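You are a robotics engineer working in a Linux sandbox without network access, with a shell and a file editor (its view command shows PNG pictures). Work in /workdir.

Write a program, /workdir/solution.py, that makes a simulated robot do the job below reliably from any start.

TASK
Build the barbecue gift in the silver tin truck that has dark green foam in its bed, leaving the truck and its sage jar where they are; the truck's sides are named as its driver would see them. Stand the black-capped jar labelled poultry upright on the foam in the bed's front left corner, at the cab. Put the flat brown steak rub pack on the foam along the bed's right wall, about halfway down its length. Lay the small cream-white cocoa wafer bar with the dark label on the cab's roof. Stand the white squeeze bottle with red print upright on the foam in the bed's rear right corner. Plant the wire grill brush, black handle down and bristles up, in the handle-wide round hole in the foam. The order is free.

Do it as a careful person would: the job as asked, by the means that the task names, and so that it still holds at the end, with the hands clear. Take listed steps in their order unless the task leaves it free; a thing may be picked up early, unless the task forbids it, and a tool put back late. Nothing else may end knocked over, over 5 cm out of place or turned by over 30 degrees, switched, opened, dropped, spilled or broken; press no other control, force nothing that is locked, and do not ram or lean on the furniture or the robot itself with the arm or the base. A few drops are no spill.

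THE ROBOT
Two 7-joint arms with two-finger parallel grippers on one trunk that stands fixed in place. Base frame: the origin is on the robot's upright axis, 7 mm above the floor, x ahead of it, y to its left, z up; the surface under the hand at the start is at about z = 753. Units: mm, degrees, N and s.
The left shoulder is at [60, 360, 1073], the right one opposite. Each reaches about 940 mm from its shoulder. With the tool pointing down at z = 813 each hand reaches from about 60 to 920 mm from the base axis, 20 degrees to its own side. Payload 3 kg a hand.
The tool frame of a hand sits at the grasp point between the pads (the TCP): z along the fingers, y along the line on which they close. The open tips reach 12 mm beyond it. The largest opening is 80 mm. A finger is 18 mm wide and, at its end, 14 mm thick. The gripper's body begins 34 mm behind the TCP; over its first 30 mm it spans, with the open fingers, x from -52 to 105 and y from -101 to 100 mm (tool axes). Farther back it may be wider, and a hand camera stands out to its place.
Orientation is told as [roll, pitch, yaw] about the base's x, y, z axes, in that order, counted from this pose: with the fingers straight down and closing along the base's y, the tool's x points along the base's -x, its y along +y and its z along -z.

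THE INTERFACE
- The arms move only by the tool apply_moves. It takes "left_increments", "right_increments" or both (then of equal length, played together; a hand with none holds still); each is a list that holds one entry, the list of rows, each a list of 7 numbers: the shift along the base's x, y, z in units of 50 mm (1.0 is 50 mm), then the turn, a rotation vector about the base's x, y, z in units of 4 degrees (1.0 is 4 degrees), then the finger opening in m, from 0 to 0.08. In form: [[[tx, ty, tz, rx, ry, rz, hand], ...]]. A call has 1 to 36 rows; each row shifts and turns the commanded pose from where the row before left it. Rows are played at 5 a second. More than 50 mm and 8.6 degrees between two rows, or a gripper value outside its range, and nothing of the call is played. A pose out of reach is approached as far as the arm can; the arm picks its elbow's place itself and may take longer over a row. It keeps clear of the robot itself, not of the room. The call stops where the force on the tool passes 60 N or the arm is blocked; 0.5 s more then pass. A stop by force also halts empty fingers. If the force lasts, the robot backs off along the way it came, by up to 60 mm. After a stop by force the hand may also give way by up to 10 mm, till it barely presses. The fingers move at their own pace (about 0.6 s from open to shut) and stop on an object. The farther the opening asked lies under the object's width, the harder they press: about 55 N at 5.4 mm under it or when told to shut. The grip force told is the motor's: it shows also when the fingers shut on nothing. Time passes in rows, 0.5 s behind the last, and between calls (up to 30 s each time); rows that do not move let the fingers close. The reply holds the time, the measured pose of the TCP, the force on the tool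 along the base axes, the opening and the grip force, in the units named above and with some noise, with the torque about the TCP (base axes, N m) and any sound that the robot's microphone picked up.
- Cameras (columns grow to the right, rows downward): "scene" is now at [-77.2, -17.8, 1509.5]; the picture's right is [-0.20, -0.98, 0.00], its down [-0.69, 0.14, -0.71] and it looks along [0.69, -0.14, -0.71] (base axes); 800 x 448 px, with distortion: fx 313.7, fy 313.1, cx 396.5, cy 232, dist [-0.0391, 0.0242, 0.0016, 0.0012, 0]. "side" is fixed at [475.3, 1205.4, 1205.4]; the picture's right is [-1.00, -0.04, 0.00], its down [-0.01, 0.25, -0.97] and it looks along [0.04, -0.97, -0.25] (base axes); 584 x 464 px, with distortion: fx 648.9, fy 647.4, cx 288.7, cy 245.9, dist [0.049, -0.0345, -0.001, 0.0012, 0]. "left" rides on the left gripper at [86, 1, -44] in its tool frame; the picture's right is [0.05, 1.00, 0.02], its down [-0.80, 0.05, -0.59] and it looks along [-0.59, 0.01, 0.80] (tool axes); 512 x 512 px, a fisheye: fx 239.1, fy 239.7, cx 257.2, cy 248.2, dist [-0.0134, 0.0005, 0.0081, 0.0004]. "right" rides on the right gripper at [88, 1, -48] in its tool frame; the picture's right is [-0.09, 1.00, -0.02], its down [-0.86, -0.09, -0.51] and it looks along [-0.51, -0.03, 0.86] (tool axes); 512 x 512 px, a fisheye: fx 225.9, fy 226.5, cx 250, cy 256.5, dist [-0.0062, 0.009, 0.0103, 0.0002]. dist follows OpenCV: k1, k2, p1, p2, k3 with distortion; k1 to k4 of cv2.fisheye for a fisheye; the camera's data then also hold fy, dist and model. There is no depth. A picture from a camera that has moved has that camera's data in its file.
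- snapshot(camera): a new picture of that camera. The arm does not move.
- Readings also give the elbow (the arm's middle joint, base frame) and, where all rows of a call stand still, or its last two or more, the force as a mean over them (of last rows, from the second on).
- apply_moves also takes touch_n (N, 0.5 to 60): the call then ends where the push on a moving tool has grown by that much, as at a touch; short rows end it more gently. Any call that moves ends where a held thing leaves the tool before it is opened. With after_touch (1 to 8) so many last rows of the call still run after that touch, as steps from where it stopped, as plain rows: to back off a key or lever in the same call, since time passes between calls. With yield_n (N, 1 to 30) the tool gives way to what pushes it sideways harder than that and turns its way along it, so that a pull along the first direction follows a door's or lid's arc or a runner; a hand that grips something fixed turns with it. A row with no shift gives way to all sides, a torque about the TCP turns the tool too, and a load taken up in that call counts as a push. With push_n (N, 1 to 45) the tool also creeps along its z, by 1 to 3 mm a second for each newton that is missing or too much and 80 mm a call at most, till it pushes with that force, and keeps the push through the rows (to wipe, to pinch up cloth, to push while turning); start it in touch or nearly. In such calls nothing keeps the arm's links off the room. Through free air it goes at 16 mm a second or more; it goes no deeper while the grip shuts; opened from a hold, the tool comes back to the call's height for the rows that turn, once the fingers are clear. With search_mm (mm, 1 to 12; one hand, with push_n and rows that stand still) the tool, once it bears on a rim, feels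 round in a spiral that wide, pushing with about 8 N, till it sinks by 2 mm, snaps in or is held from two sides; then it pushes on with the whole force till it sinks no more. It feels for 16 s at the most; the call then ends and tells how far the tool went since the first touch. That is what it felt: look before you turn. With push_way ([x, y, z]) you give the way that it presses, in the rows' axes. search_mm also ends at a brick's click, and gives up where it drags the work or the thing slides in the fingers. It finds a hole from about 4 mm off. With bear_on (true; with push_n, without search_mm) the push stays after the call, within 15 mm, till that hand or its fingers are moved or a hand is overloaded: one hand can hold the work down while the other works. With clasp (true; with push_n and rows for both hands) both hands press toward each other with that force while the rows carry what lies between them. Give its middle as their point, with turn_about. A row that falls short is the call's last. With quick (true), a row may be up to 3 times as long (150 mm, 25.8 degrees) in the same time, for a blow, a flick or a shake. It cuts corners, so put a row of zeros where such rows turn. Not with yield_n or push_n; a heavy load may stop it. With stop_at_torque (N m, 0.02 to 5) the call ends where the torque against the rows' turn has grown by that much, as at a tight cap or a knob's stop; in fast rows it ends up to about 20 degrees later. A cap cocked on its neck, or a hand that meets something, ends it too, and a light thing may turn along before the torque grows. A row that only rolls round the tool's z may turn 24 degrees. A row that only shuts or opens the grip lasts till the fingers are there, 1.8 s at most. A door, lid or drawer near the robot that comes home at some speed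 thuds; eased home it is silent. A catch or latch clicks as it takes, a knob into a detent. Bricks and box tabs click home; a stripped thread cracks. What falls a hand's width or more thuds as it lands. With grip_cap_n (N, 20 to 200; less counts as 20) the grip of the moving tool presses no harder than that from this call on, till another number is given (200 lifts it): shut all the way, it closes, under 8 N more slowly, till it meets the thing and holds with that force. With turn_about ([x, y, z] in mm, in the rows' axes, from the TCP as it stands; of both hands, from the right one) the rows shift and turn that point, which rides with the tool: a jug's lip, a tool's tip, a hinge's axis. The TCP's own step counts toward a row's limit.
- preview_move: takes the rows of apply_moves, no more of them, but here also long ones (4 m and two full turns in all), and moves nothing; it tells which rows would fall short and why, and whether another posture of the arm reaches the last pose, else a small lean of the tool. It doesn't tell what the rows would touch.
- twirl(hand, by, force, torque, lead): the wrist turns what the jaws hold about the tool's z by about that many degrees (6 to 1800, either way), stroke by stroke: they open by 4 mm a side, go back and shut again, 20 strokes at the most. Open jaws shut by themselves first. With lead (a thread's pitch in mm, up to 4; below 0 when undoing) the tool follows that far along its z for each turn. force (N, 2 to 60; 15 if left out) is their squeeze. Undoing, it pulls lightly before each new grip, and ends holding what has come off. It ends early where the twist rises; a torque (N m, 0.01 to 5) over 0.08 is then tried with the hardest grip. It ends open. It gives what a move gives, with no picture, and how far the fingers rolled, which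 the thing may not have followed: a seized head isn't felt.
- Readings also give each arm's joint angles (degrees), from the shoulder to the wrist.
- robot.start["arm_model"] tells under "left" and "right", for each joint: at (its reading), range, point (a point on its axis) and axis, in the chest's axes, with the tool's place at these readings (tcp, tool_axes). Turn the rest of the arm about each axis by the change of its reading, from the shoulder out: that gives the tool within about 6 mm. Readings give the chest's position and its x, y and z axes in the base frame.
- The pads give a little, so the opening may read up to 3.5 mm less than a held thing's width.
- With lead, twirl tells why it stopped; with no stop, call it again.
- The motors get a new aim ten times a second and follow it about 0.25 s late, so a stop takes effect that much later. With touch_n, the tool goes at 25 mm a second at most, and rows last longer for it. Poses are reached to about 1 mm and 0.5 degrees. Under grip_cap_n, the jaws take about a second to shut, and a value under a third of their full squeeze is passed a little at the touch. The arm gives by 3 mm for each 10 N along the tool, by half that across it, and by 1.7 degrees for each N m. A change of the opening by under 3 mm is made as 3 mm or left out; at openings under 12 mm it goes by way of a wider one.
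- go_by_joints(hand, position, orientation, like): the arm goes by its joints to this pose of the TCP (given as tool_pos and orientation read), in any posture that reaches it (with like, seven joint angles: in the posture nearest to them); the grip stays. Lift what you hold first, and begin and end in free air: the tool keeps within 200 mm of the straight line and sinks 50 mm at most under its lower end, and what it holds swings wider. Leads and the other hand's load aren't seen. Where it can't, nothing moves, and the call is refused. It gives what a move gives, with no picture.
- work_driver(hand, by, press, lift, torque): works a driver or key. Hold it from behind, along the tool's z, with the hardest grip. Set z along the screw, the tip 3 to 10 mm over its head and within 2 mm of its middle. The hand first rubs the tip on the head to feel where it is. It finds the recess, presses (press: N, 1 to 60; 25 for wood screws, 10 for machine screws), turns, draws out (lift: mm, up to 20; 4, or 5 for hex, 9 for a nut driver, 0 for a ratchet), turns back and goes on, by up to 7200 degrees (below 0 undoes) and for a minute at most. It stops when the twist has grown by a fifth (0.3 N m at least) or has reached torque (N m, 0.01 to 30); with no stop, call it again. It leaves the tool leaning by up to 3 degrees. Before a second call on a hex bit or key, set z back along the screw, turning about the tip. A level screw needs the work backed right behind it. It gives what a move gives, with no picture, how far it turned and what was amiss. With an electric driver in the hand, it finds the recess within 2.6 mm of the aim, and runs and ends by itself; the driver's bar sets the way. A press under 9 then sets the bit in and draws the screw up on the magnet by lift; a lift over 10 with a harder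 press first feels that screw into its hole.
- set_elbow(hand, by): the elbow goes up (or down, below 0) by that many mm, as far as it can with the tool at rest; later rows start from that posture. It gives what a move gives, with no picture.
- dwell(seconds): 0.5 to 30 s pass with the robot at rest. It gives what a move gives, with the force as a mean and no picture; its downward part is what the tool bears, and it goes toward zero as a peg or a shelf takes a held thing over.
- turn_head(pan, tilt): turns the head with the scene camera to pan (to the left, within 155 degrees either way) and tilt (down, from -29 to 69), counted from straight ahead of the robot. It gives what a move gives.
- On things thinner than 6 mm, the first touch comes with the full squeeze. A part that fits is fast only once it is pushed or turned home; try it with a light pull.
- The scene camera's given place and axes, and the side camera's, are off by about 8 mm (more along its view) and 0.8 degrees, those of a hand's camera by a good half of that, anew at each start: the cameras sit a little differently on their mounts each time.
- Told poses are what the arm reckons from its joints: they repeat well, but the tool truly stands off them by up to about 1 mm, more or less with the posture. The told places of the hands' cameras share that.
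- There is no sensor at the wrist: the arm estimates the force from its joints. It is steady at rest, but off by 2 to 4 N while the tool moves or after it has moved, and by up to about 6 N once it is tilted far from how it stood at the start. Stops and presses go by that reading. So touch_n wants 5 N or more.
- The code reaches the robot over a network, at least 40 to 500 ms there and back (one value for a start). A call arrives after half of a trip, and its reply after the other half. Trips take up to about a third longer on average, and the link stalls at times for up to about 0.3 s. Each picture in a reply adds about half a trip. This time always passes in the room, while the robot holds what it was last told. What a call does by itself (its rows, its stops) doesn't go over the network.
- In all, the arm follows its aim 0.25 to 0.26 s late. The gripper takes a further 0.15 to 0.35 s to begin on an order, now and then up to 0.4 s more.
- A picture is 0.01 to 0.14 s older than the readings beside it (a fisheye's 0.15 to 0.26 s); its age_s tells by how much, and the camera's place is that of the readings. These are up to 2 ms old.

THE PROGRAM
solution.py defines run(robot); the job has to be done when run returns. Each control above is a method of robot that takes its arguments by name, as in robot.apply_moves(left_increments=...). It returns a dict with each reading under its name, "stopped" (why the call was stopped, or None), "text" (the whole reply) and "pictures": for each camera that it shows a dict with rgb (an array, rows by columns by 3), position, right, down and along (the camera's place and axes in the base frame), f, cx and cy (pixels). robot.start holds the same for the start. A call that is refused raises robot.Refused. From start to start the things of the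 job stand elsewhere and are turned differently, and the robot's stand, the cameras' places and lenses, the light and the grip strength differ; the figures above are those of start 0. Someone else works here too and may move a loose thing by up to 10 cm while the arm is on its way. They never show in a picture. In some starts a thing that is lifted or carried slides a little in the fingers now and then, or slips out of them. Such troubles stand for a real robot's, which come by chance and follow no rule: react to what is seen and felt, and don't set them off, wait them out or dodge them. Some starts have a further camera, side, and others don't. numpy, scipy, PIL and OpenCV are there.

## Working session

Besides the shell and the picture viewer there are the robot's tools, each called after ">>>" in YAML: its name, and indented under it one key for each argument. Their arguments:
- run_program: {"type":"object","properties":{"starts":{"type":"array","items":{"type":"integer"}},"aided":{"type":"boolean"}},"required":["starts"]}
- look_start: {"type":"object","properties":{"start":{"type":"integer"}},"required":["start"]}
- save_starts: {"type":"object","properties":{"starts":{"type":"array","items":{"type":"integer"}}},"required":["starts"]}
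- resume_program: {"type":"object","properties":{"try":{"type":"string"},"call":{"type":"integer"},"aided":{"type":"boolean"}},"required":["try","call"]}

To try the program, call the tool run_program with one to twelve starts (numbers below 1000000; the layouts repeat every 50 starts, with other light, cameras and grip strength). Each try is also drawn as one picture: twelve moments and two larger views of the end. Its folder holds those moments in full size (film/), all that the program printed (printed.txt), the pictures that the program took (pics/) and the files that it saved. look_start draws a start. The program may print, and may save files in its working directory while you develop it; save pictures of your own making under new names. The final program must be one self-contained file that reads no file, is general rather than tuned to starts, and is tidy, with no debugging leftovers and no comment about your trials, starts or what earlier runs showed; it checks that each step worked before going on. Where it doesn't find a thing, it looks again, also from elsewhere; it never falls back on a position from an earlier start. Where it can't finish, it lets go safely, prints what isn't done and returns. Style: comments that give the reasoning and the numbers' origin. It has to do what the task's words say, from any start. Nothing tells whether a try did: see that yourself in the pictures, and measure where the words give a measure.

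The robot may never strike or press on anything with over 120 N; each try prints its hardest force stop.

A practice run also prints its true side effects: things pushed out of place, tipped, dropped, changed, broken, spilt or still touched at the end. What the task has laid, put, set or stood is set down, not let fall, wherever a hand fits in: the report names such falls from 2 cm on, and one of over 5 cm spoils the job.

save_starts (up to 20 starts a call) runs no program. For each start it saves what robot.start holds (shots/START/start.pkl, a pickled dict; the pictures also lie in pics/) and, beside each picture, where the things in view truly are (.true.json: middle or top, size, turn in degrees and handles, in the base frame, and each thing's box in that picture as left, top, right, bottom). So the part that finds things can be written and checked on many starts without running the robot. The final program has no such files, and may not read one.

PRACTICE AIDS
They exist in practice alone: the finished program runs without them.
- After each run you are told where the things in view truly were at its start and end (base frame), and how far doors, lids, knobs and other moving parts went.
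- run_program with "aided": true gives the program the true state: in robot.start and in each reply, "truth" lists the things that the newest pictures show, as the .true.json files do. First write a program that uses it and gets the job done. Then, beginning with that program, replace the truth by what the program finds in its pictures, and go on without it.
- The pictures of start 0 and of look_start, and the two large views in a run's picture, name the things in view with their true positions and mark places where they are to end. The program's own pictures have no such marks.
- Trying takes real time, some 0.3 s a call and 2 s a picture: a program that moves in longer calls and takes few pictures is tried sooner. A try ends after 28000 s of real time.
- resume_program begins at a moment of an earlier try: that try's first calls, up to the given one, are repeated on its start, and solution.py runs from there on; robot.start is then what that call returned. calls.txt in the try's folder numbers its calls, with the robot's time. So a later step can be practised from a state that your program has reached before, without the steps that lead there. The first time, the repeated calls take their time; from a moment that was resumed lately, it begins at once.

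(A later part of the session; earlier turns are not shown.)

```bash
cd /workdir && grep -E "PRINT|PLAN|TRUE" runs/019_start11/log.txt | cut -c1-260 | head -150
```

```text
 129.6   PLAN left cocoa wafer bar to [883. 274. 886.] 5.7: 0.3 2.6 tilt 15 az -90 0.7s
 177.2    TRUE MOVE tin gift truck [-1. -3.  0.] tilt 0
 180.5    TRUE MOVE cocoa candy bar [-2.  0.  0.] tilt 0
 201.2   PLAN left steak rub pack to [891. 163. 813.] 5.6: 1.4 1.7 tilt 40 az -90 2.3s
 234.1 PRINT Setback: the steak rub pack slipped out of the fingers
 235.8    TRUE MOVE steak rub pack [ 0.  0. -2.] tilt 90
 304.0   PLAN right squeeze bottle to [492.  22. 765.] 0.2: 0.0 0.0 tilt 78 az 10 12.0s
 338.2    TRUE MOVE squeeze bottle [-2.  0.  0.] tilt 0
 347.0   PLAN right steak rub pack to [572.  62. 765.] 6.2: 1.1 1.6 tilt 62 az 78 6.7s
 359.8    TRUE MOVE steak rub pack [ 9. 12.  0.] tilt 90
 361.0    TRUE MOVE steak rub pack [46. 57.  0.] tilt 90
 361.0 PRINT Setback: the steak rub pack isn't where it was
 409.2 PRINT Setback: no grip reaches it
 409.2 PRINT Setback: no grip reaches it
 409.2 PRINT Setback: no grip reaches it
 409.2 PRINT Setback: no grip reaches it
 409.2   PLAN left poultry jar to [838. 233. 808.] 1.7: 0.0 0.7 tilt 20 az 0 2.1s
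 476.2   PLAN left squeeze bottle to [853. 106. 810.] 0.6: 0.0 0.1 tilt 78 az -150 1.1s
 486.8 PRINT Setback: the squeeze bottle isn't where it was
 504.1   PLAN left squeeze bottle to [853. 106. 810.] 0.6: 0.0 0.1 tilt 78 az -150 1.1s
 525.7 PRINT Setback: the squeeze bottle isn't where it was
 542.5   PLAN left squeeze bottle to [853. 106. 810.] 0.6: 0.0 0.1 tilt 78 az -150 1.1s
 598.4    TRUE MOVE squeeze bottle [ 2. -2. -1.] tilt 2
 612.3   PLAN left grill brush to [828. 196. 782.] 1.5: 0.3 0.1 tilt 80 az -120 1.0s
 685.4 PRINT Setback: it didn't come to stand
 699.4   PLAN left grill brush to [828. 197. 782.] 1.5: 0.3 0.1 tilt 80 az -120 1.0s
```

```bash
cd /workdir && cat src/f_job.py
```

```text
from e_plan import *
# ----------------------------------------------------------------------------------------------
# The job
# ----------------------------------------------------------------------------------------------

TABLE = 760         # about the height that the task gives; the truck's fit tells it exactly
OVERHEAD = 280      # the hands' height over the table while they look for things

EASY = 14           # a move that costs less keeps every joint well inside its range

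# Hand poses (x, y, heading, tilt) from which the cameras see all the table in reach, each part of
# it from several sides.
ROUND_OF_LOOKS = {"right": [(500, -130, 110, 10), (680, -330, -20, 0), (510, -480, -90, 10)],
                  "left": [(700, 200, 170, 5), (660, -20, 90, 25), (420, 60, 20, 30), (500, 480, 10, 25)]}
OUT_OF_THE_WAY = {"right": (480, -740, -100, 10), "left": ROUND_OF_LOOKS["left"][-1]}

# Where to try the brush, whose rounded end finds the hole from some 1.5 mm off.
PECKS = np.vstack([np.zeros(3), circle(2.3, 0, 6), circle(4.4, 0, 11)])
TRIES = 7           # for each thing


class Job:
    def __init__(self, robot):
        self.robot = robot
        readings = dict(robot.start)
        self.left, self.right = self.arms = [Arm(robot, side, readings) for side in ("left", "right")]
        self.truck, self.jar, self.is_jar_chosen = Truck(), Jar(), False
        # The low things first: the tall ones would be in the hand's way.
        self.gifts = [Bar(), Pack(), self.jar, Bottle(), Brush()]
        self.planner = Planner(self.arms, [self.truck, *self.gifts], TABLE)
        self.views = [arm.view(robot.start) for arm in self.arms]

    # --- Getting about -------------------------------------------------------------------------

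    def go(self, arm, tool, like=None, insist=False):
        """Brings the hand to a pose through free air; tells whether there was a way."""
        knots = self.planner.route(arm, tool, like, insist)
        for knot in knots or []:
            arm.swing(knot)
        return knots is not None

    def must_go(self, arm, tool, like=None):
        if not self.go(arm, tool, like, insist=True):
            raise Setback("no clear way for the arm")

    def overhead(self, x, y, towards, tilt):
        return pose(leaning(towards, tilt), (x, y, self.planner.table + OVERHEAD))

    def park(self, arm):
        tool = self.overhead(*OUT_OF_THE_WAY[arm.side])
        if apart(arm.tool, tool)[0] > 25:
            self.must_go(arm, tool)

    def make_way(self, arm):
        self.park(self.right if arm is self.left else self.left)

    def nearest_arm(self, place):
        """The left one does what it can reach with ease, since it is the nearer to the truck."""
        return self.left if np.linalg.norm((place - self.left.chain.shoulder)[:2]) < 760 or place[1] > -100 \
            else self.right

    # --- Looking -------------------------------------------------------------------------------

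    def look_at(self, arm, place, headings, count, height, short):
        """Pictures of a place from the first `count` headings that the arm can get to."""
        views = []
        for towards in headings:
            # With this tilt the camera is 40 mm ahead of the fingers and looks straight down.
            tool = pose(leaning(towards, 38), (*place[:2], self.planner.table + height))
            if len(views) < count and self.go(arm, shifted(tool, turn("z", towards) @ [-short, 0, 0])):
                views.append(arm.look())
        return views

    def look_round(self):
        views = []
        for arm in (self.right, self.left):
            self.make_way(arm)
            views += [arm.look() for spot in ROUND_OF_LOOKS[arm.side] if self.go(arm, self.overhead(*spot))]
        return views

    def look_into_truck(self, count):
        self.make_way(self.left)
        headings = heading(self.truck.pose[:3, 0]) + np.array([-130, -70, -20, -100, -160, -45])
        is_low = self.planner.clutter is not None and not any(g.placed for g in self.gifts[3:])
        return self.look_at(self.left, self.truck.place, headings, count, 200 if is_low else OVERHEAD - 15, 110)

    def sightings(self, thing, survey, rests, count=4):
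        found = survey.sightings(thing, self.planner.known(thing), rests, count)
        if self.planner.clutter:        # whose stripes and print may mimic a thing
            found = [(merit * (1 - 0.25 * self.planner.clutter.share_under(apply(where, thing.skin()))), where)
                     for merit, where in found]
        return sorted((entry for entry in found if entry[0] > thing.least_merit), key=merit_of, reverse=True)

    def survey(self):
        """Calibrates the cameras and finds the truck, the table's height and all that is on it."""
        planner = self.planner
        self.views += self.look_round()
        calibrate(self.views)
        found = self.sightings(self.truck, Survey(self.views, planner.table), self.truck.rests)
        if not found:
            raise Setback("no truck in sight")
        self.truck.pose = found[0][1]
        self.views += self.look_into_truck(3)
        calibrate(self.views)
        self.truck.pose = fit(self.truck, self.truck.pose, self.views, (5, 5, 5, 0, 0, 3))[0]
        planner.table = self.truck.pose[2, 3]
        survey = Survey(self.views, planner.table)
        jars = []
        for thing in self.gifts[::-1]:      # the tall things first: they hide the others
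            found = self.sightings(thing, survey, thing.rests[:1], count=7)
            if isinstance(thing, Jar):
                jars = [Jar(where) for _, where in found]
                planner.things += jars
            elif found:
                thing.pose = found[0][1]
            else:
                thing.astray = True
        planner.clutter = Clutter(survey, planner.known())

    def choose_jar(self):
        """Reads the labels of the black-capped jars, the nearest first, till one says Poultry."""
        jars = [jar for jar in self.planner.known() if isinstance(jar, Jar)]
        candidates = []
        for jar in sorted(jars, key=lambda jar: np.linalg.norm(jar.place - self.left.chain.shoulder)):
            reading = self.read_label(jar)
            if reading > 0.03:
                break
            if reading > -0.08:
                candidates.append(jar)
        else:
            if len(jars) < len(LABELS):     # one of them has been overlooked
                overlooked = Jar()
                self.search(overlooked)
                self.planner.things.append(overlooked)
                return self.choose_jar()
            if len(candidates) != 1:
                raise Setback("no jar reads Poultry")
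            jar = candidates[0]             # its label can't be seen, but the others' say something else
        self.planner.things.remove(jar)
        self.jar.pose, self.is_jar_chosen = jar.pose, True

    def read_label(self, jar):
        arm = self.nearest_arm(jar.place)
        self.make_way(arm)
        views, reading = [], 0.0
        while len(views) < 3:
            bearing = label_bearing(jar, self.views + views)
            # With the fingers down before the jar, the camera looks at its label from between them.
            tools = (pose(leaning(bearing + aside, 0), jar.pose[:3, 3] + turn("z", bearing + aside) @ [out, 0, up])
                     for out, up in ((50, 95), (35, 125), (40, 175)) for aside in (0, 20, -20))
            if not any(self.planner.hand_gap(tool[None], arm.opening)[0] > 12 and self.go(arm, tool) for tool in tools):
                break
            views.append(arm.look())
            self.follow(jar, views[-1:])
            reading = reads_poultry(jar, views[-1])
            seen_from = (views[-1].eye - jar.place) * [1, 1, 0]
            if angle_between(seen_from, turn("z", label_bearing(jar, self.views + views))[:, 0]) < 25:
                break
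        return reading

    def follow(self, thing, views):
        """Refines a thing's pose by near pictures, and makes sure by the last that no one has moved it."""
        screens = self.planner.known(thing)
        merit, where = judge(thing, thing.pose, views, screens)
        for offset in np.vstack([circle(9, 0, 8), circle(20, 0, 14)]):
            rival = judge(thing, shifted(thing.pose, offset), views, screens)
            if rival[0] > merit + 0.06:
                merit, where = rival
        is_there = judge(thing, where, views[-1:], screens)[0] > 0.8 * thing.least_merit
        if is_there and np.linalg.norm(apply(where, thing.middle) - thing.place) < 8:
            thing.pose = where
        else:
            thing.doubt()

    def search(self, thing):
        """Looks for a thing round its last place, then all over the table."""
        found = [] if thing.pose is None else self.search_near(thing, thing.place)
        if not found:
            far = self.sightings(thing, Survey(self.look_round(), self.planner.table), thing.rests, count=7)
            found = next(filter(None, (self.search_near(thing, apply(where, thing.middle)) for _, where in far[:3])), [])
        if not found:
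            if thing is not self.truck:
                thing.pose, thing.astray = None, False
            raise Setback(f"the {thing.name} is nowhere to be seen")
        unmoved = thing.pose is not None and np.linalg.norm(apply(found[0][1], thing.middle) - thing.place) < 5
        thing.false_alarms = thing.false_alarms + 1 if unmoved else 0
        self.relocate(thing, found[0][1])

    def relocate(self, thing, where):
        for gift in self.gifts:
            if gift.placed and thing is self.truck:
                gift.pose = where @ inverse(thing.pose) @ gift.pose
        thing.pose, thing.astray, thing.placed = where, False, False

    def search_near(self, thing, place):
        """Sightings round a place. One hand's camera may be dazzled where the other's is not."""
        for arm in sorted(self.arms, key=lambda arm: arm is not self.nearest_arm(place)):
            self.make_way(arm)
            headings = heading(place - arm.chain.shoulder) + np.array([-80, 0, 80, -40, 40, 130, -130])
            views = self.look_at(arm, place, headings, 3, OVERHEAD - 15, 150)
            found = views and self.sightings(thing, Survey(views, self.planner.table, place, 260), thing.rests)
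            if found:       # of two that look nearly alike, the nearer is the likelier
                return sorted(found, key=lambda entry: np.linalg.norm(apply(entry[1], thing.middle) - place) / 2000
                              - entry[0])
        return []

    def truck_in(self, views):
        """The truck's pose by pictures that show enough of it: 100 pixels of its lines."""
        truck, screens = self.truck, self.planner.known(self.truck)
        if sum(edges_near(view, truck, truck.pose, 2, screens, False)[4].sum() for view in views) < 100:
            return truck.pose
        where, edged = fit(truck, truck.pose, views, (8, 8, 0, 0, 0, 3), screens, reaches=(9, 7, 5, 3, 2, 2))
        if edged < 0.62:        # chance puts an edge under half of them
            truck.doubt()
            return truck.pose
        return where

    def inspect(self):
        """Takes the truck's pose anew, since it rolls at a light touch, and checks what has been put in it."""
        views = self.look_into_truck(2)
        self.relocate(self.truck, self.truck_in(views))
        for thing in self.gifts:
            if thing.placed and not thing.confirmed:
                screens = self.planner.known(thing)
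                # Half of a thing's outline stands out from the truck; where it is missing, a third seems to.
                thing.confirmed = fit(thing, thing.pose, views, (4, 4, 0, 2, 2, 5), screens, on_table=False)[1] > 0.44
                fallen_out = not thing.confirmed and self.search_near(thing, thing.place)
                if fallen_out and self.truck.distance(apply(fallen_out[0][1], thing.middle)) > 5:
                    self.relocate(thing, fallen_out[0][1])
        self.truck.touched = False

    # --- Handling ------------------------------------------------------------------------------

    def plan(self, thing):
        """The next move: into the truck if one grip does it, else one on the table that makes it possible."""
        planner, goal = self.planner, self.truck.pose @ thing.goal
        self.make_way(self.left)
        # What has fallen over may come up askew, so it is stood on the table first, where it rights itself.
        direct = None if thing.has_fallen else next(self.moves([self.left], thing, [goal]), None)
        if direct and direct.cost < EASY:
            return direct
        self.park(self.left)
        limit = min(direct.cost - 3 if direct else np.inf, 2 * EASY)
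        for move in self.moves(self.arms, thing, planner.stages(thing), limit):
            if self.cost_after(move, goal) < limit:
                return move
        if direct:
            return direct
        for other in sorted(set(planner.known(thing)) & set(self.gifts), key=lambda g: g.distance(thing.place)):
            if not other.placed and other.distance(thing.place) < 160:      # it may be in the hand's way
                stages = (stage for stage in planner.stages(other)
                          if np.linalg.norm(apply(stage, other.skin()) - thing.place, axis=1).min() > 170)
                for move in self.moves(self.arms, other, stages, limit):
                    return move
        planner.clutter.flatten_round(thing)
        raise Setback("no grip reaches it")

    def cost_after(self, move, goal):
        """The cost of the move that would follow this one: on to the goal, or up from lying."""
        thing = move.thing
        now, thing.pose = thing.pose, move.give.where
        goals = itertools.islice(self.planner.stages(thing), 4) if thing.has_fallen else [goal]
        cost = next((onward.cost for onward in self.planner.transfers([self.left], thing, goals)), np.inf)
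        thing.pose = now
        return cost

    def moves(self, arms, thing, goals, limit=np.inf):
        """The moves that cost less than the limit, and for which the arm has a way there and on."""
        planner = self.planner
        for move in planner.transfers(arms, thing, goals):
            if move.cost < limit and planner.route(move.arm, move.take.clear, move.take.posture) is not None \
                    and planner.path(move.arm.after_taking(thing, move.take), move.give.posture, True) is not None:
                yield move

    def pick_up(self, arm, thing, take):
        arm.fingers(thing.gape)
        planned, views = thing.pose, []
        back = thing.step_back * unit(take.tool[:3, 2] * [-1, -1, 0])
        if any(self.go(arm, shifted(take.clear, way + 100 * UP), take.posture) for way in (back, back + 90 * UP, 0)):
            views.append(arm.look())
            self.follow(thing, views)
        self.must_go(arm, take.clear, take.posture)
        self.follow(thing, views + [arm.look()])
        change = thing.pose @ inverse(planned)
        tool = change @ take.tool
        arm.slide(change @ take.clear)
        thing.astray = thing.handled = True
        if arm.feel(tool):      # a leaning hand's lower finger meets the table first, and rises as it closes
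            arm.fingers(thing.width + 7)
            arm.feel(tool)
        # Beside a fallen jar or bottle the tips may come down on something flat, and still be deep enough.
        if apart(arm.tool, tool)[0] < (10 if thing.is_round and thing.has_fallen else 4):
            arm.fingers(0, grip_cap_n=thing.squeeze)
        if not arm.grips(thing):
            arm.fingers(thing.gape)
            arm.slide(change @ take.clear)
            raise Setback("the fingers missed it")
        hold = inverse(arm.tool) @ change @ take.where
        hold[1, 3] = 0      # the fingers have pushed it to their middle
        arm.held, arm.hold = thing, hold
        arm.slide(shifted(arm.tool, 45 * UP), pace=10)

    def bring_to_truck(self, arm, give):
        """Carries the thing low over the table to the last bare spot before the truck; tells whether it could."""
        planner = self.planner
        near = give.where[:3, 3] + 100 * unit((arm.tool - give.tool)[:3, 3])
        tools = (shifted(give.tool, spot + 50 * UP - give.where[:3, 3])
                 for spot in planner.free_spots(arm.held, near, 40, 30))
        roomy = (tool for tool in tools if planner.load_gap(arm, tool[None])[0] > 30)
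        return any(self.go(arm, tool, give.posture) for tool in itertools.islice(roomy, 6))

    def straighten(self, arm, give):
        """Measures how the brush has turned in the fingers while it was level, and allows for that.

        The other things hang under the fingers, and so can only slide straight down.
        """
        view, taken = self.look_past_load(arm), arm.hold
        merit, hold = fit_in_hand(arm.held, taken, view)
        if merit > 0.5:
            arm.hold = hold
        give = self.give_as_held(arm, [give.where])
        if not give or apart(arm.hold, taken)[1] > 12:      # then the hand hides its foot
            raise Setback("the brush has turned too far in the fingers")
        arm.hold_view = view
        return give

    def give_as_held(self, arm, goals):
        """Where to let go so that the thing, as it now sits in the fingers, gets to one of the goals; or None."""
        for goal in goals:
            gives = self.planner.gives(arm, arm.held, goal, inverse(arm.hold))
            for give in sorted(gives, key=lambda give: give.cost + np.abs(give.posture - arm.posture).sum() / 100)[:3]:
                if self.planner.route(arm, give.above, give.posture, insist=True) is not None:
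                    return give
        return None

    def look_past_load(self, arm):
        """A picture from the loaded hand, by which it makes sure that no one has moved the truck."""
        view = arm.look()
        arm.held.pose = arm.tool @ arm.hold
        if apart(self.truck_in([view]), self.truck.pose)[0] > 4:
            self.truck.doubt()
        return view

    def lower(self, arm, tool, recess, most_slide):
        """Brings the held thing down till it is felt to stand; tells whether it does."""
        hover, floor = shifted(tool, (recess + SLIDE) * UP), tool[2, 3] - 10
        if arm.hold_has_changed() or arm.feel(hover) and arm.feel(hover):       # one touch may be the force's drift
            return False
        # 6 N is the least that the arm feels for sure; it takes more to slip over the hole's edge.
        pecks, force = (PECKS, 12) if recess > SLIDE else (PECKS[:1], 6)
        for peck in pecks:
            arm.settle(shifted(hover, peck))
            for _ in range(2):      # an early touch is made sure of
                if arm.tool[2, 3] > tool[2, 3] + 3 and not arm.feel(at_height(arm.tool, floor), force, pace=1.5):
                    return False
            height = arm.tool[2, 3] - tool[2, 3]
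            if height < most_slide + recess / 6:
                return True
            hover = shifted(tool, (height + 6) * UP)
            arm.slide(shifted(arm.tool, 6 * UP))
            if arm.hold_has_changed():
                break
        return False

    def put_down(self, arm, give):
        thing, in_truck = arm.held, self.planner.in_truck(give.where)
        if in_truck and self.bring_to_truck(arm, give) and isinstance(thing, Brush):
            give = self.straighten(arm, give)
        self.must_go(arm, give.above, give.posture)
        if in_truck:
            self.look_past_load(arm)
            self.truck.touched = True
        recess, most_slide = (thing.recess, thing.most_slide) if in_truck else (0, SLIDE)
        if not self.lower(arm, give.tool, recess, most_slide):
            arm.slide(give.above)
            raise Setback("it didn't come to stand")
        thing.pose, thing.placed, thing.astray = give.where, in_truck, False
        arm.fingers(thing.width + thing.play)
        arm.slide(shifted(arm.tool, (give.clear - give.tool)[:3, 3]), pace=10)

    def carry_out(self, move):
        arm = move.arm
        self.pick_up(arm, move.thing, move.take)
        try:
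            self.put_down(arm, move.give)
        except Setback:
            if arm.held and arm.grips(arm.held):        # back it goes, so that the hand is free to look
                places = itertools.chain([move.take.where], self.planner.stages(arm.held))
                self.put_down(arm, self.give_as_held(arm, places) or move.take)
            raise

    def advance(self, thing):
        """Makes one move that brings the thing into the truck or nearer to that."""
        is_first = self.planner.clutter is None
        if is_first:
            self.survey()
        for other in self.planner.things:
            if other.astray:
                self.search(other)
        if not self.is_jar_chosen and (is_first or thing is self.jar):
            self.choose_jar()
        if thing.pose is None:
            self.search(thing)
        self.carry_out(self.plan(thing))

    def let_go(self, arm):
        """Empties a hand after a setback, and draws it back from where the thing has come down."""
        thing, arm.held, table = arm.held, None, self.planner.table
        arm.call("dwell", seconds=1)
        if arm.opening > 2.5:       # the fingers still have some part of it
            arm.feel(at_height(arm.tool, table + 15), force=8, pace=3)
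        thing.pose = arm.tool @ arm.hold
        heights = apply(thing.pose, thing.skin())[:, 2] - table
        thing.pose[2, 3] -= heights.min()
        if self.truck.distance(thing.place) < heights.max():        # in falling, it may have hit what is there
            self.truck.touched = True
            for gift in self.gifts:
                gift.confirmed = False
        arm.fingers(thing.gape)
        ways = np.array([shifted(arm.tool, 60 * unit(k * UP - arm.tool[:3, 2])) for k in (0, 0.5)] + [arm.tool])
        arm.feel(ways[self.planner.hand_gap(ways, arm.opening).argmax()])

    def attempt(self, step, *arguments):
        try:
            step(*arguments)
        except (Setback, self.robot.Refused) as setback:
            print(f"Setback: {setback}")
            for arm in self.arms:
                if arm.held:
                    self.attempt(self.let_go, arm)

    def run(self):
        for thing in self.gifts:
            for _ in range(TRIES):
                if not thing.placed:
                    self.attempt(self.advance, thing)
                for _ in range(3):
                    if self.truck.astray:
                        self.attempt(self.search, self.truck)
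                    if self.truck.touched:
                        self.attempt(self.inspect)
        for arm in self.arms:
            self.attempt(self.park, arm)
        for thing in self.gifts:
            if not thing.placed:
                print(f"Not done: the {thing.name} is not in the truck.")
            elif not thing.confirmed:
                print(f"Not certain: the {thing.name} was put in its place, but the pictures don't show it there.")


def run(robot):
    Job(robot).run()
```

```bash
cd /workdir && cat src/e_plan.py src/d_arm.py
```

```text
from d_arm import *
# ----------------------------------------------------------------------------------------------
# Planning
# ----------------------------------------------------------------------------------------------

TALLEST = 220       # the bottle
HANDY = (480, 60)   # a place on the table where both arms work with ease
# The most that each joint turns in one move: little enough for go_by_joints to stay on a straight line.
STRIDE = np.array([45, 35, 45, 45, 60, 50, 100])


def lamp_gap(points):
    """The distance to the corner of the room behind the right shoulder, where a ring lamp stands.

    The ring leans towards the table. The arms stay before a plane of that slant, and away from the
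    pole, with some 150 mm to spare for how the robot stands.
    """
    ring = (points - [-190, -390, 1405]) @ [0.44, 0.58, -0.68]
    return np.minimum(ring, Box((-900, 130), (-1500, -720), (0, 2500)).distance(points))


class Station:
    """A tool pose at which a thing is taken or let go, with the ways in and out."""

    def __init__(self, where, tool, clear, above):
        self.where = where      # the thing's pose, spun to suit the grip
        self.tool = tool
        self.clear = clear      # where the empty hand comes from or goes to
        self.above = above      # where the loaded hand comes from or goes to
        self.cost = 0.0
        self.posture = None     # at `above`


Move = collections.namedtuple("Move", "cost arm thing take give")


class Planner:
    """Knows what stands where, and finds grips, postures and paths that keep clear of it."""

    def __init__(self, arms, things, table):
        self.arms, self.things, self.table = arms, things, table
        self.clutter = None

    def known(self, *but):
        return [thing for thing in self.things if thing.pose is not None and thing not in but]

    def in_truck(self, where):
        return self.things[0].distance(where[:3, 3]) < 10

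    def gaps(self, points, without=None):
        """The distance from points to the nearest thing other than `without`."""
        if self.clutter is None:        # nothing is known yet
            return points[..., 2] - self.table - TALLEST
        return np.min([obstacle.distance(points) for obstacle in [self.clutter, *self.known(without)]], 0)

    def hand_gap(self, tools, opening, without=None, tips_down=False):
        points, radii = hand_balls(opening)
        points = carried(tools, points)
        over_table = points[..., 2] - self.table
        over_table[:, :16] += 9.5 * tips_down       # the fingers may feel their way down to the table
        return (np.minimum(self.gaps(points, without), over_table) - radii).min(1)

    def arm_gap(self, arm, postures):
        """How far the arm's links keep from the things, the room and the rest of the robot."""
        centres, radii = arm.chain.balls(postures)
        gaps = self.gaps(centres, arm.held), centres[..., 2] - self.table, lamp_gap(centres)
        gap = (np.min(gaps, 0) - radii).min(1)
        # The hand as three spheres, against the other arm and both arms' columns.
        hand, hand_radii = np.array([[30, 0, -60], [0, 0, -120], [0, 0, -220]]), [95, 100, 70]
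        centres = np.hstack([centres[:, 4:], carried(arm.chain.forward(postures)[0], hand)])
        radii = np.r_[radii[4:], hand_radii]
        for other in self.arms:
            column = Cylinder(60, (0, other.chain.shoulder[2] + 40), other.chain.shoulder[:2])
            gap = np.minimum(gap, (column.distance(centres) - radii).min(1))
            if other.side != arm.side:
                theirs, sizes = other.chain.balls(other.posture[None])
                theirs, sizes = np.vstack([theirs[0], apply(other.tool, hand)]), np.r_[sizes, hand_radii]
                between = np.linalg.norm(centres[:, :, None] - theirs, axis=-1) - sizes
                gap = np.minimum(gap, (between.min(2) - radii).min(1))
        return gap

    def load_gap(self, arm, tools):
        """How far the hand and what it holds keep from the table and the other things."""
        gap = self.hand_gap(tools, arm.opening, arm.held)
        if arm.held:
            points = carried(tools, apply(arm.hold, arm.held.skin()))
            gap = np.minimum(gap, np.minimum(self.gaps(points, arm.held), points[..., 2] - self.table).min(1))
        return gap

    def whole_gap(self, arm, postures):
        # The links' spheres have 20 mm of room in them already.
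        return np.minimum(self.arm_gap(arm, postures) + 20, self.load_gap(arm, arm.chain.forward(postures)[0]))

    def postures_at(self, arm, tool, like=None):
        """The clear postures for a tool pose, the easiest to get to first; or only the one near `like`."""
        seeds = np.vstack([arm.posture, arm.chain.seeds(tool)]) if like is None else [like]
        postures, arrived = arm.chain.solve(tool, seeds)
        postures = postures[arrived & (self.whole_gap(arm, postures) > 0) & (self.arm_gap(arm, postures) > 5)]
        return postures[np.argsort(arm.chain.strain(postures) + np.abs(postures - arm.posture).sum(1) / 150)]

    def paths(self, arm, start, target):
        """Ways between two postures: the joints' straight line, then raised and bent ones.

        A load goes round what is in its way rather than over it, so that it would not fall far.
        """
        shares = np.linspace(0, 1, max(5, int((np.abs(target - start) / STRIDE).max()) + 3))
        line = straight = start + shares[:, None] * (target - start)
        tools = arm.chain.forward(line)[0]
        lowest = carried(tools, apply(arm.hold, arm.held.skin()) if arm.held else np.zeros((1, 3)))[..., 2].min(1)
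        if not arm.held or lowest.max() < lowest[[0, -1]].max() + 25:
            yield [start, target]
        first, last = tools[[0, -1], :3, 3]
        overhang, aside = tools[:, 2, 3] - lowest, unit(np.cross(last - first, UP))
        bends = [(0, 0.5), *itertools.product((-60, 60, -120, 120, -190, 190, -270, 270), (0.25, 0.5, 0.75))]
        shapes = itertools.product((0, 25, 50, 85, 130, 190, 260, 330), bends)
        bend_cost = 0.2 if arm.held else 3
        for rise, (bend, peak) in sorted(shapes, key=lambda shape: shape[0] + bend_cost * abs(shape[1][0])):
            tools[:, :3, 3] = first + np.outer(shares, last - first)
            tools[:, :3, 3] += np.outer(np.interp(shares, [0, peak, 1], [0, bend, 0]), aside)
            level = min(lowest[[0, -1]].min() + rise, self.table + TALLEST + 180 - overhang.max())
            tools[:, 2, 3] = overhang + np.maximum(np.interp(shares, [0, 1], lowest[[0, -1]]), level)
            if self.load_gap(arm, tools[1:-1]).min() > 10:
                line = arm.chain.solve(tools, straight, 30)[0]
                yield [start, *line, target]

    def detours(self, arm, start, target, knots_along):
        """Ways found at random: from each end, clear steps are added on till two of them can be joined."""
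        random, trees = np.random.default_rng(0), ([[start]], [[target]])
        for k in range(600):
            grown, other = trees[k % 2], trees[1 - k % 2]
            way = grown[random.integers(len(grown))]
            new = np.clip(way[-1] + 0.3 * STRIDE * random.normal(size=7), arm.chain.low + 8, arm.chain.high - 8)
            if knots_along([way[-1], new]):
                grown.append(way + [new])
                whole = grown[-1] + min(other, key=lambda rest: np.abs(rest[-1] - new).sum())[::-1]
                yield whole[::-1] if k % 2 else whole

    def path(self, arm, target, is_tight):
        """Postures that lead clear of everything to the target, or None."""
        def knots_along(corners):
            knots = corners[:1]
            for corner in corners[1:]:
                strides = (np.abs(corner - knots[-1]) / STRIDE).max()
                if strides > 0.005:
                    knots += list(np.linspace(knots[-1], corner, int(strides) + 2)[1:])
            fine = np.vstack([np.linspace(a, b, 16) for a, b in zip(knots, knots[1:])] + corners[-1:])
            # Near an end that has less room than is wanted, most of what that end has will do.
            from_ends = np.linalg.norm(arm.chain.forward(fine)[0][:, None, :3, 3] - end_places, axis=2)
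            need = np.minimum(room, (np.minimum(end_gaps, 0.75 * end_gaps) - 1 + 0.1 * from_ends).min(1))
            is_clear = all((self.whole_gap(arm, fine[::step]) >= need[::step]).all() for step in (6, 1))
            return knots[1:] if is_clear else None

        ends, room = np.array([arm.posture, target]), 18 if is_tight else 30
        end_gaps, end_places = self.whole_gap(arm, ends), arm.chain.forward(ends)[0][:, :3, 3]
        ways = itertools.chain(self.paths(arm, *ends), self.detours(arm, *ends, knots_along) if is_tight else [])
        return next((knots for knots in map(knots_along, ways) if knots is not None), None)

    def route(self, arm, tool, like=None, insist=False):
        """Postures that lead the hand to a pose, or None. If one insists, a tight or winding way will do."""
        postures = self.postures_at(arm, tool, like)[:5]
        paths = (self.path(arm, posture, is_tight) for is_tight in [False] + [True] * insist for posture in postures)
        return next((knots for knots in paths if knots is not None), None)

    def stations(self, arm, thing, where, grip, opening, rise):
        """The ways for this arm to hold the thing at the pose `where` with this grip, the best first."""
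        found = []
        for spin in thing.spins():
            tool = where @ spin @ grip
            if tool[2, 2] > 0.1:
                continue
            exits = []
            for way in (-tool[:3, 2], unit(0.5 * where[:3, 2] - tool[:3, 2])):
                steps = [shifted(tool, k * rise * UP) for k in (0.15, 0.3, 0.6, 1)]
                steps += [shifted(tool, k * way) for k in (0, 8, 20, 40, 60)]
                exits.append((self.hand_gap(np.array(steps), opening, thing, True).min() - len(exits), steps[-1]))
            gap, clear = max(exits, key=merit_of)
            if gap > 0.8:
                found.append((tool, clear, shifted(tool, rise * UP), where @ spin, 3 * max(0, 1 - gap / 18) ** 2))
        if not found:
            return []
        seeds = [arm.chain.seeds(entry[0]) for entry in found]
        owner = np.repeat(np.arange(len(found)), len(seeds[0]))
        postures = np.vstack(seeds)
        cost = np.array([entry[4] for entry in found], float)[owner]
        for k in range(3):
            goals = np.array([entry[k] for entry in found])[owner]
            postures, good = arm.chain.solve(goals, postures, margin=6 if k else 10)
            good &= (self.arm_gap(arm, postures) > 12) & (postures[:, 3] > 34)
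            cost += arm.chain.strain(postures) / 3
            owner, postures, cost = owner[good], postures[good], cost[good]
            if not len(owner):
                return []
        stations = []
        for k in np.argsort(cost)[:60]:
            stations.append(Station(found[owner[k]][3], *found[owner[k]][:3]))
            stations[-1].cost, stations[-1].posture = cost[k], postures[k]
        return stations

    def gives(self, arm, thing, goal, grip):
        """Into the truck, a thing comes with its foot 20 mm over the cab's roof."""
        rise = max(30, self.table + ROOF + 20 - goal[2, 3]) if self.in_truck(goal) else 45
        return self.stations(arm, thing, goal, grip, thing.width + thing.play, rise)

    def transfers(self, arms, thing, goals):
        """For each goal, the best move of each arm that can bring the thing there, the cheaper one first."""
        takes = {}
        for goal in goals:
            moves = []
            for arm in arms:
                best = Move(np.inf, arm, thing, None, None)
                for rank, grip in enumerate(thing.grips_for(goal)):
                    key = arm, grip.tobytes()
                    if best.cost < 0.4 * rank + 1:
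                        break
                    if key not in takes:
                        takes[key] = self.stations(arm, thing, thing.pose, grip, thing.gape, 45)
                    for take, give in itertools.product(takes[key], takes[key] and self.gives(arm, thing, goal, grip)):
                        cost = 0.4 * rank + take.cost + 1.5 * give.cost + np.abs(take.posture - give.posture).sum() / 300
                        best = min(best, Move(cost, arm, thing, take, give), key=merit_of)
                moves += [best] if best.take else []
            yield from sorted(moves, key=merit_of)

    def free_spots(self, thing, near, count, pitch):
        """Places on the bare table, away from the other things, the nearest first."""
        spots = self.clutter.ground[self.clutter.elbow_room > 40]
        spots = spots[np.min([other.distance(spots + 20 * UP) for other in self.known(thing)], 0) > 60]
        for _ in range(count):
            if len(spots):
                spot = spots[np.linalg.norm(spots - near, axis=1).argmin()]
                yield spot
                spots = spots[np.linalg.norm(spots - spot, axis=1) > pitch]

    def stages(self, thing):
        """Poses in which the thing can be left on the table for a while."""
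        for rest in thing.rests:
            rest = shifted(rest, apply(rest, thing.middle) * [-1, -1, 0])
            for spot in self.free_spots(thing, (*HANDY, self.table), 16, 70):
                for yaw in (180, 90, -90, 0) if thing.has_heading(rest) else [0]:
                    stage = pose(turn("z", heading(spot - self.arms[0].chain.shoulder) + yaw), spot) @ rest
                    points = apply(stage, thing.skin())
                    if self.gaps(points, thing).min() > 25 and np.median(self.clutter.room_at(points)) > 30:
                        yield stage
from c_sight import *
# ----------------------------------------------------------------------------------------------
# Kinematics
# ----------------------------------------------------------------------------------------------

class Chain:
    """One arm's joints, from robot.start["arm_model"]. Works on many postures at once."""

    def __init__(self, start, side):
        model = start["arm_model"][side]
        chest = pose(np.array(start["chest axes"]).T, start["chest position"])
        self.home = np.array(model["at"])
        self.low, self.high = np.array(model["range"]).T
        self.points = apply(chest, model["point"])
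        self.axes = unit(np.array(model["axis"]) @ chest[:3, :3].T)
        self.tool = chest @ pose(np.array(model["tool_axes"]).T, model["tcp"])
        self.shoulder = self.points[1]
        self.sign = np.sign(self.axes[0, 2])        # the two arms count as mirror images

    def forward(self, postures):
        """The tool's pose, and a point and the direction of each joint's axis."""
        count = len(postures)
        frame = np.tile(np.eye(4), (count, 1, 1))
        points, axes = np.empty((count, 7, 3)), np.empty((count, 7, 3))
        for k, (point, axis) in enumerate(zip(self.points, self.axes)):
            points[:, k] = frame[:, :3, :3] @ point + frame[:, :3, 3]
            axes[:, k] = frame[:, :3, :3] @ axis
            angle = np.radians(postures[:, k] - self.home[k])[:, None, None]
            cross = np.cross(np.eye(3), axis)
            step = np.tile(np.eye(4), (count, 1, 1))
            step[:, :3, :3] += np.sin(angle) * cross + (1 - np.cos(angle)) * (cross @ cross)
            step[:, :3, 3] = point - step[:, :3, :3] @ point
            frame = frame @ step
        return frame @ self.tool, points, axes

    def solve(self, goals, seeds, rounds=60, margin=4.0):
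        """Damped least squares from each seed. Gives the postures and which of them arrived."""
        postures = np.array(seeds, float)
        for _ in range(rounds):
            tool, points, axes = self.forward(postures)
            # 200 mm, the hand's length, weighs as much as one radian.
            shift = (goals[..., :3, 3] - tool[:, :3, 3]) / 200
            twist = Rotation.from_matrix(goals[..., :3, :3] @ tool[:, :3, :3].transpose(0, 2, 1))
            error = np.hstack([shift, twist.as_rotvec()])
            size = np.linalg.norm(error, axis=1)
            if size.max() < 1e-3:
                break
            error *= np.minimum(1, 0.5 / (size + 1e-9))[:, None]
            effect = np.concatenate([np.cross(axes, tool[:, None, :3, 3] - points) / 200, axes], 2)
            for _ in range(2):      # the second pass leaves out the joints that are at a limit
                normal = effect.transpose(0, 2, 1) @ effect + 0.003 * np.eye(6)
                step = np.degrees((effect @ np.linalg.solve(normal, error[..., None]))[..., 0])
                free = (postures + step > self.low + margin) & (postures + step < self.high - margin)
                effect = effect * free[..., None]
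            postures = np.clip(postures + step, self.low + margin, self.high - margin)
        return postures, size < 4e-3

    def seeds(self, goal):
        """Postures to search from: the elbow up or to either side, the wrist every way round."""
        bearing = self.sign * heading(goal[:3, 3] - self.shoulder)
        seeds = np.array([[bearing + swing, 35, -swing, 115, wrist, 25, -45]
                          for swing in (-45, 0, 45) for wrist in (-130, -65, 0, 65, 130)], float)
        rest = self.forward(seeds)[0][:, :3, :3].transpose(0, 2, 1) @ goal[:3, :3]
        roll = np.degrees(np.arctan2(rest[:, 1, 0] - rest[:, 0, 1], rest[:, 0, 0] + rest[:, 1, 1]))
        seeds[:, 6] = np.clip(-45 + self.sign * roll, self.low[6] + 5, self.high[6] - 5)
        return seeds

    def strain(self, postures):
        """A cost that grows near a joint's limit, with a straight arm and with a sunken elbow."""
        slack = np.minimum(postures - self.low, self.high - postures)
        slack[:, 3] = np.minimum(slack[:, 3] + 10, postures[:, 3] - 30)     # straight at 27 degrees
        hinge = self.forward(postures)[2][:, 3]
        return (np.maximum(0, 1 - slack / 30) ** 2).sum(1) * 8 + 1.5 * hinge[:, 2] ** 2

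    def balls(self, postures):
        """Spheres round the upper arm, the forearm and the wrist, whose motor stands out sideways."""
        _, points, axes = self.forward(postures)
        shoulder, elbow, wrist = points[:, 1], points[:, 3], points[:, 5]
        centres = [shoulder + k * (elbow - shoulder) for k in (0.6, 1.0)]
        centres += [elbow + k * (wrist - elbow) for k in (0.25, 0.5, 0.75, 1.0)]
        centres += [wrist - 70 * axes[:, 5], wrist - 70 * axes[:, 5] + 0.25 * (elbow - wrist)]
        return np.stack(centres, 1), np.array([90, 110, 90, 80, 70, 60, 62, 55])


def hand_balls(opening):
    """Points and spheres on the hand, in the tool's frame.

    The fingers and the body's span are as specified; the body's taper, the box on its back and
    the camera on its stalk are measured in a picture of the hand.
    """
    gap = opening / 2
    balls = [(x, side * (gap + out), z, 0) for side in (-1, 1) for x in (-9, 9)
             for out, z in ((0, 12), (14, 12), (14, -8), (26, -24))]
    outline = [(0, -34)] + [(side * x, z) for side in (-1, 1)
                            for x, z in ((17, -35), (20, -47), (22, -63), (24, -85), (25, -108))]
    balls += [(x, y, z, 0) for x, z in outline for y in np.linspace(-101, 101, 15)]
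    balls += [(0, y, z, 0) for y in (-101, 101) for z in (-55, -80, -105)]
    balls += [(x, y, z, 0) for x in (-52, -35) for y in (-18, 0, 18) for z in (-45, -64, -83)]
    balls += [(92, 0, -66, 25), (65, 0, -82, 10), (42, 0, -92, 10), (0, 60, -130, 35), (0, -75, -122, 25)]
    balls += [(0, 0, z, 50) for z in (-140, -175, -210, -245)]
    balls = np.array(balls, float)
    return balls[:, :3], balls[:, 3]


def carried(tools, points):
    """Points of the tool's frame at each of several tool poses."""
    return points @ tools[:, :3, :3].transpose(0, 2, 1) + tools[:, None, :3, 3]


# ----------------------------------------------------------------------------------------------
# Driving an arm
# ----------------------------------------------------------------------------------------------

def rows_between(start, goal, pace):
    """A straight move as rows of a shift and a rotation vector: `pace` mm and 5 degrees at most."""
    shift = goal[:3, 3] - start[:3, 3]
    twist = Rotation.from_matrix(goal[:3, :3] @ start[:3, :3].T).as_rotvec(degrees=True)
    count = int(max(np.linalg.norm(shift) / pace, np.linalg.norm(twist) / 5)) + 1
    return [np.r_[shift, twist] / count] * count


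class Arm:
    def __init__(self, robot, side, readings):
        self.robot, self.side, self.readings = robot, side, readings
        self.chain = Chain(robot.start, side)
        self.mount = Mount()
        self.asked_opening = 80.0
        self.held = None        # the thing in the fingers ...
        self.hold = None        # ... its pose in the tool's frame ...
        self.hold_view = None   # ... and the picture in which that was measured, if it was

    def reading(self, name):
        return np.array(self.readings[f"{self.side}_{name}"], float)

    @property
    def tool(self):
        return pose(turn("xyz", self.reading("orientation")) @ TOOL_DOWN, self.reading("tool_pos"))

    @property
    def posture(self):
        return self.reading("joint angles")

    @property
    def opening(self):
        return float(self.reading("opening"))

    def after_taking(self, thing, take):
        """A stand-in for planning: the arm as it will be once it has lifted the thing."""
        arm = copy.copy(self)
        arm.readings = {f"{self.side}_joint angles": take.posture, f"{self.side}_opening": thing.width}
        arm.held, arm.hold = thing, inverse(take.tool) @ take.where
        return arm

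    def grips(self, thing):
        """The pads give by up to 3.5 mm, and a hollow thing by as much again."""
        return -8 < self.opening - thing.width < 4 and self.reading("grasp_force") > 8

    def call(self, control, **arguments):
        reply = getattr(self.robot, control)(**arguments)
        self.readings.update(reply)
        if self.held and not self.grips(self.held):
            raise Setback(f"the {self.held.name} slipped out of the fingers")
        return reply["stopped"]

    def play(self, rows, **options):
        """Plays rows in mm and degrees; tells why they were stopped, if they were."""
        rows = [[*map(float, row / np.array([50, 50, 50, 4, 4, 4])), self.asked_opening / 1000] for row in rows]
        for k in range(0, len(rows), 36):
            stopped = self.call("apply_moves", **{self.side + "_increments": [rows[k:k + 36]]}, **options)
            if stopped:
                return stopped
        return None

    def feel(self, goal, force=10, pace=5):
        """A slow straight move that ends at a touch; tells whether there was one."""
        pace = max(pace, apart(self.tool, goal)[0] / 35)    # one call, since each counts the force from its start
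        return bool(self.play(rows_between(self.tool, goal, pace), touch_n=force)) or apart(self.tool, goal)[0] > 4

    def slide(self, goal, pace=12):
        """A straight move through free air."""
        stopped = self.play(rows_between(self.tool, goal, pace))
        if stopped:
            raise Setback(stopped)

    def settle(self, goal):
        """A move ends about 1 mm off its aim; further ones take that out."""
        for _ in range(4):
            self.slide(goal, 4)
            if np.linalg.norm((self.tool - goal)[:2, 3]) < 0.35:
                return

    def swing(self, posture):
        """A move by the joints; where the robot refuses it, rows trace the same way of the tool."""
        tools = self.chain.forward(np.linspace(self.posture, posture, 9))[0]
        angles = Rotation.from_matrix(tools[-1, :3, :3] @ TOOL_DOWN).as_euler("xyz", degrees=True)
        try:
            stopped = self.call("go_by_joints", hand=self.side, position=tools[-1, :3, 3].tolist(),
                                orientation=angles.tolist(), like=posture.tolist())
        except self.robot.Refused:
            stopped = self.play([row for a, b in zip(tools, tools[1:]) for row in rows_between(a, b, 25)])
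        if stopped:
            raise Setback(stopped)

    def fingers(self, opening, **options):
        self.held, self.hold_view, self.asked_opening = None, None, float(opening)
        self.play(np.zeros((3, 6)), **options)

    def view(self, reply):
        return View(reply["pictures"][self.side], self.tool, self.opening, self.mount)

    def look(self):
        self.call("dwell", seconds=0.5)     # a fisheye's picture is up to 0.26 s older than its pose
        return self.view(self.robot.snapshot(camera=self.side))

    def hold_has_changed(self):
        return self.hold_view is not None and stem_shift(self.hold, self.hold_view, self.look()) > 0.5
```

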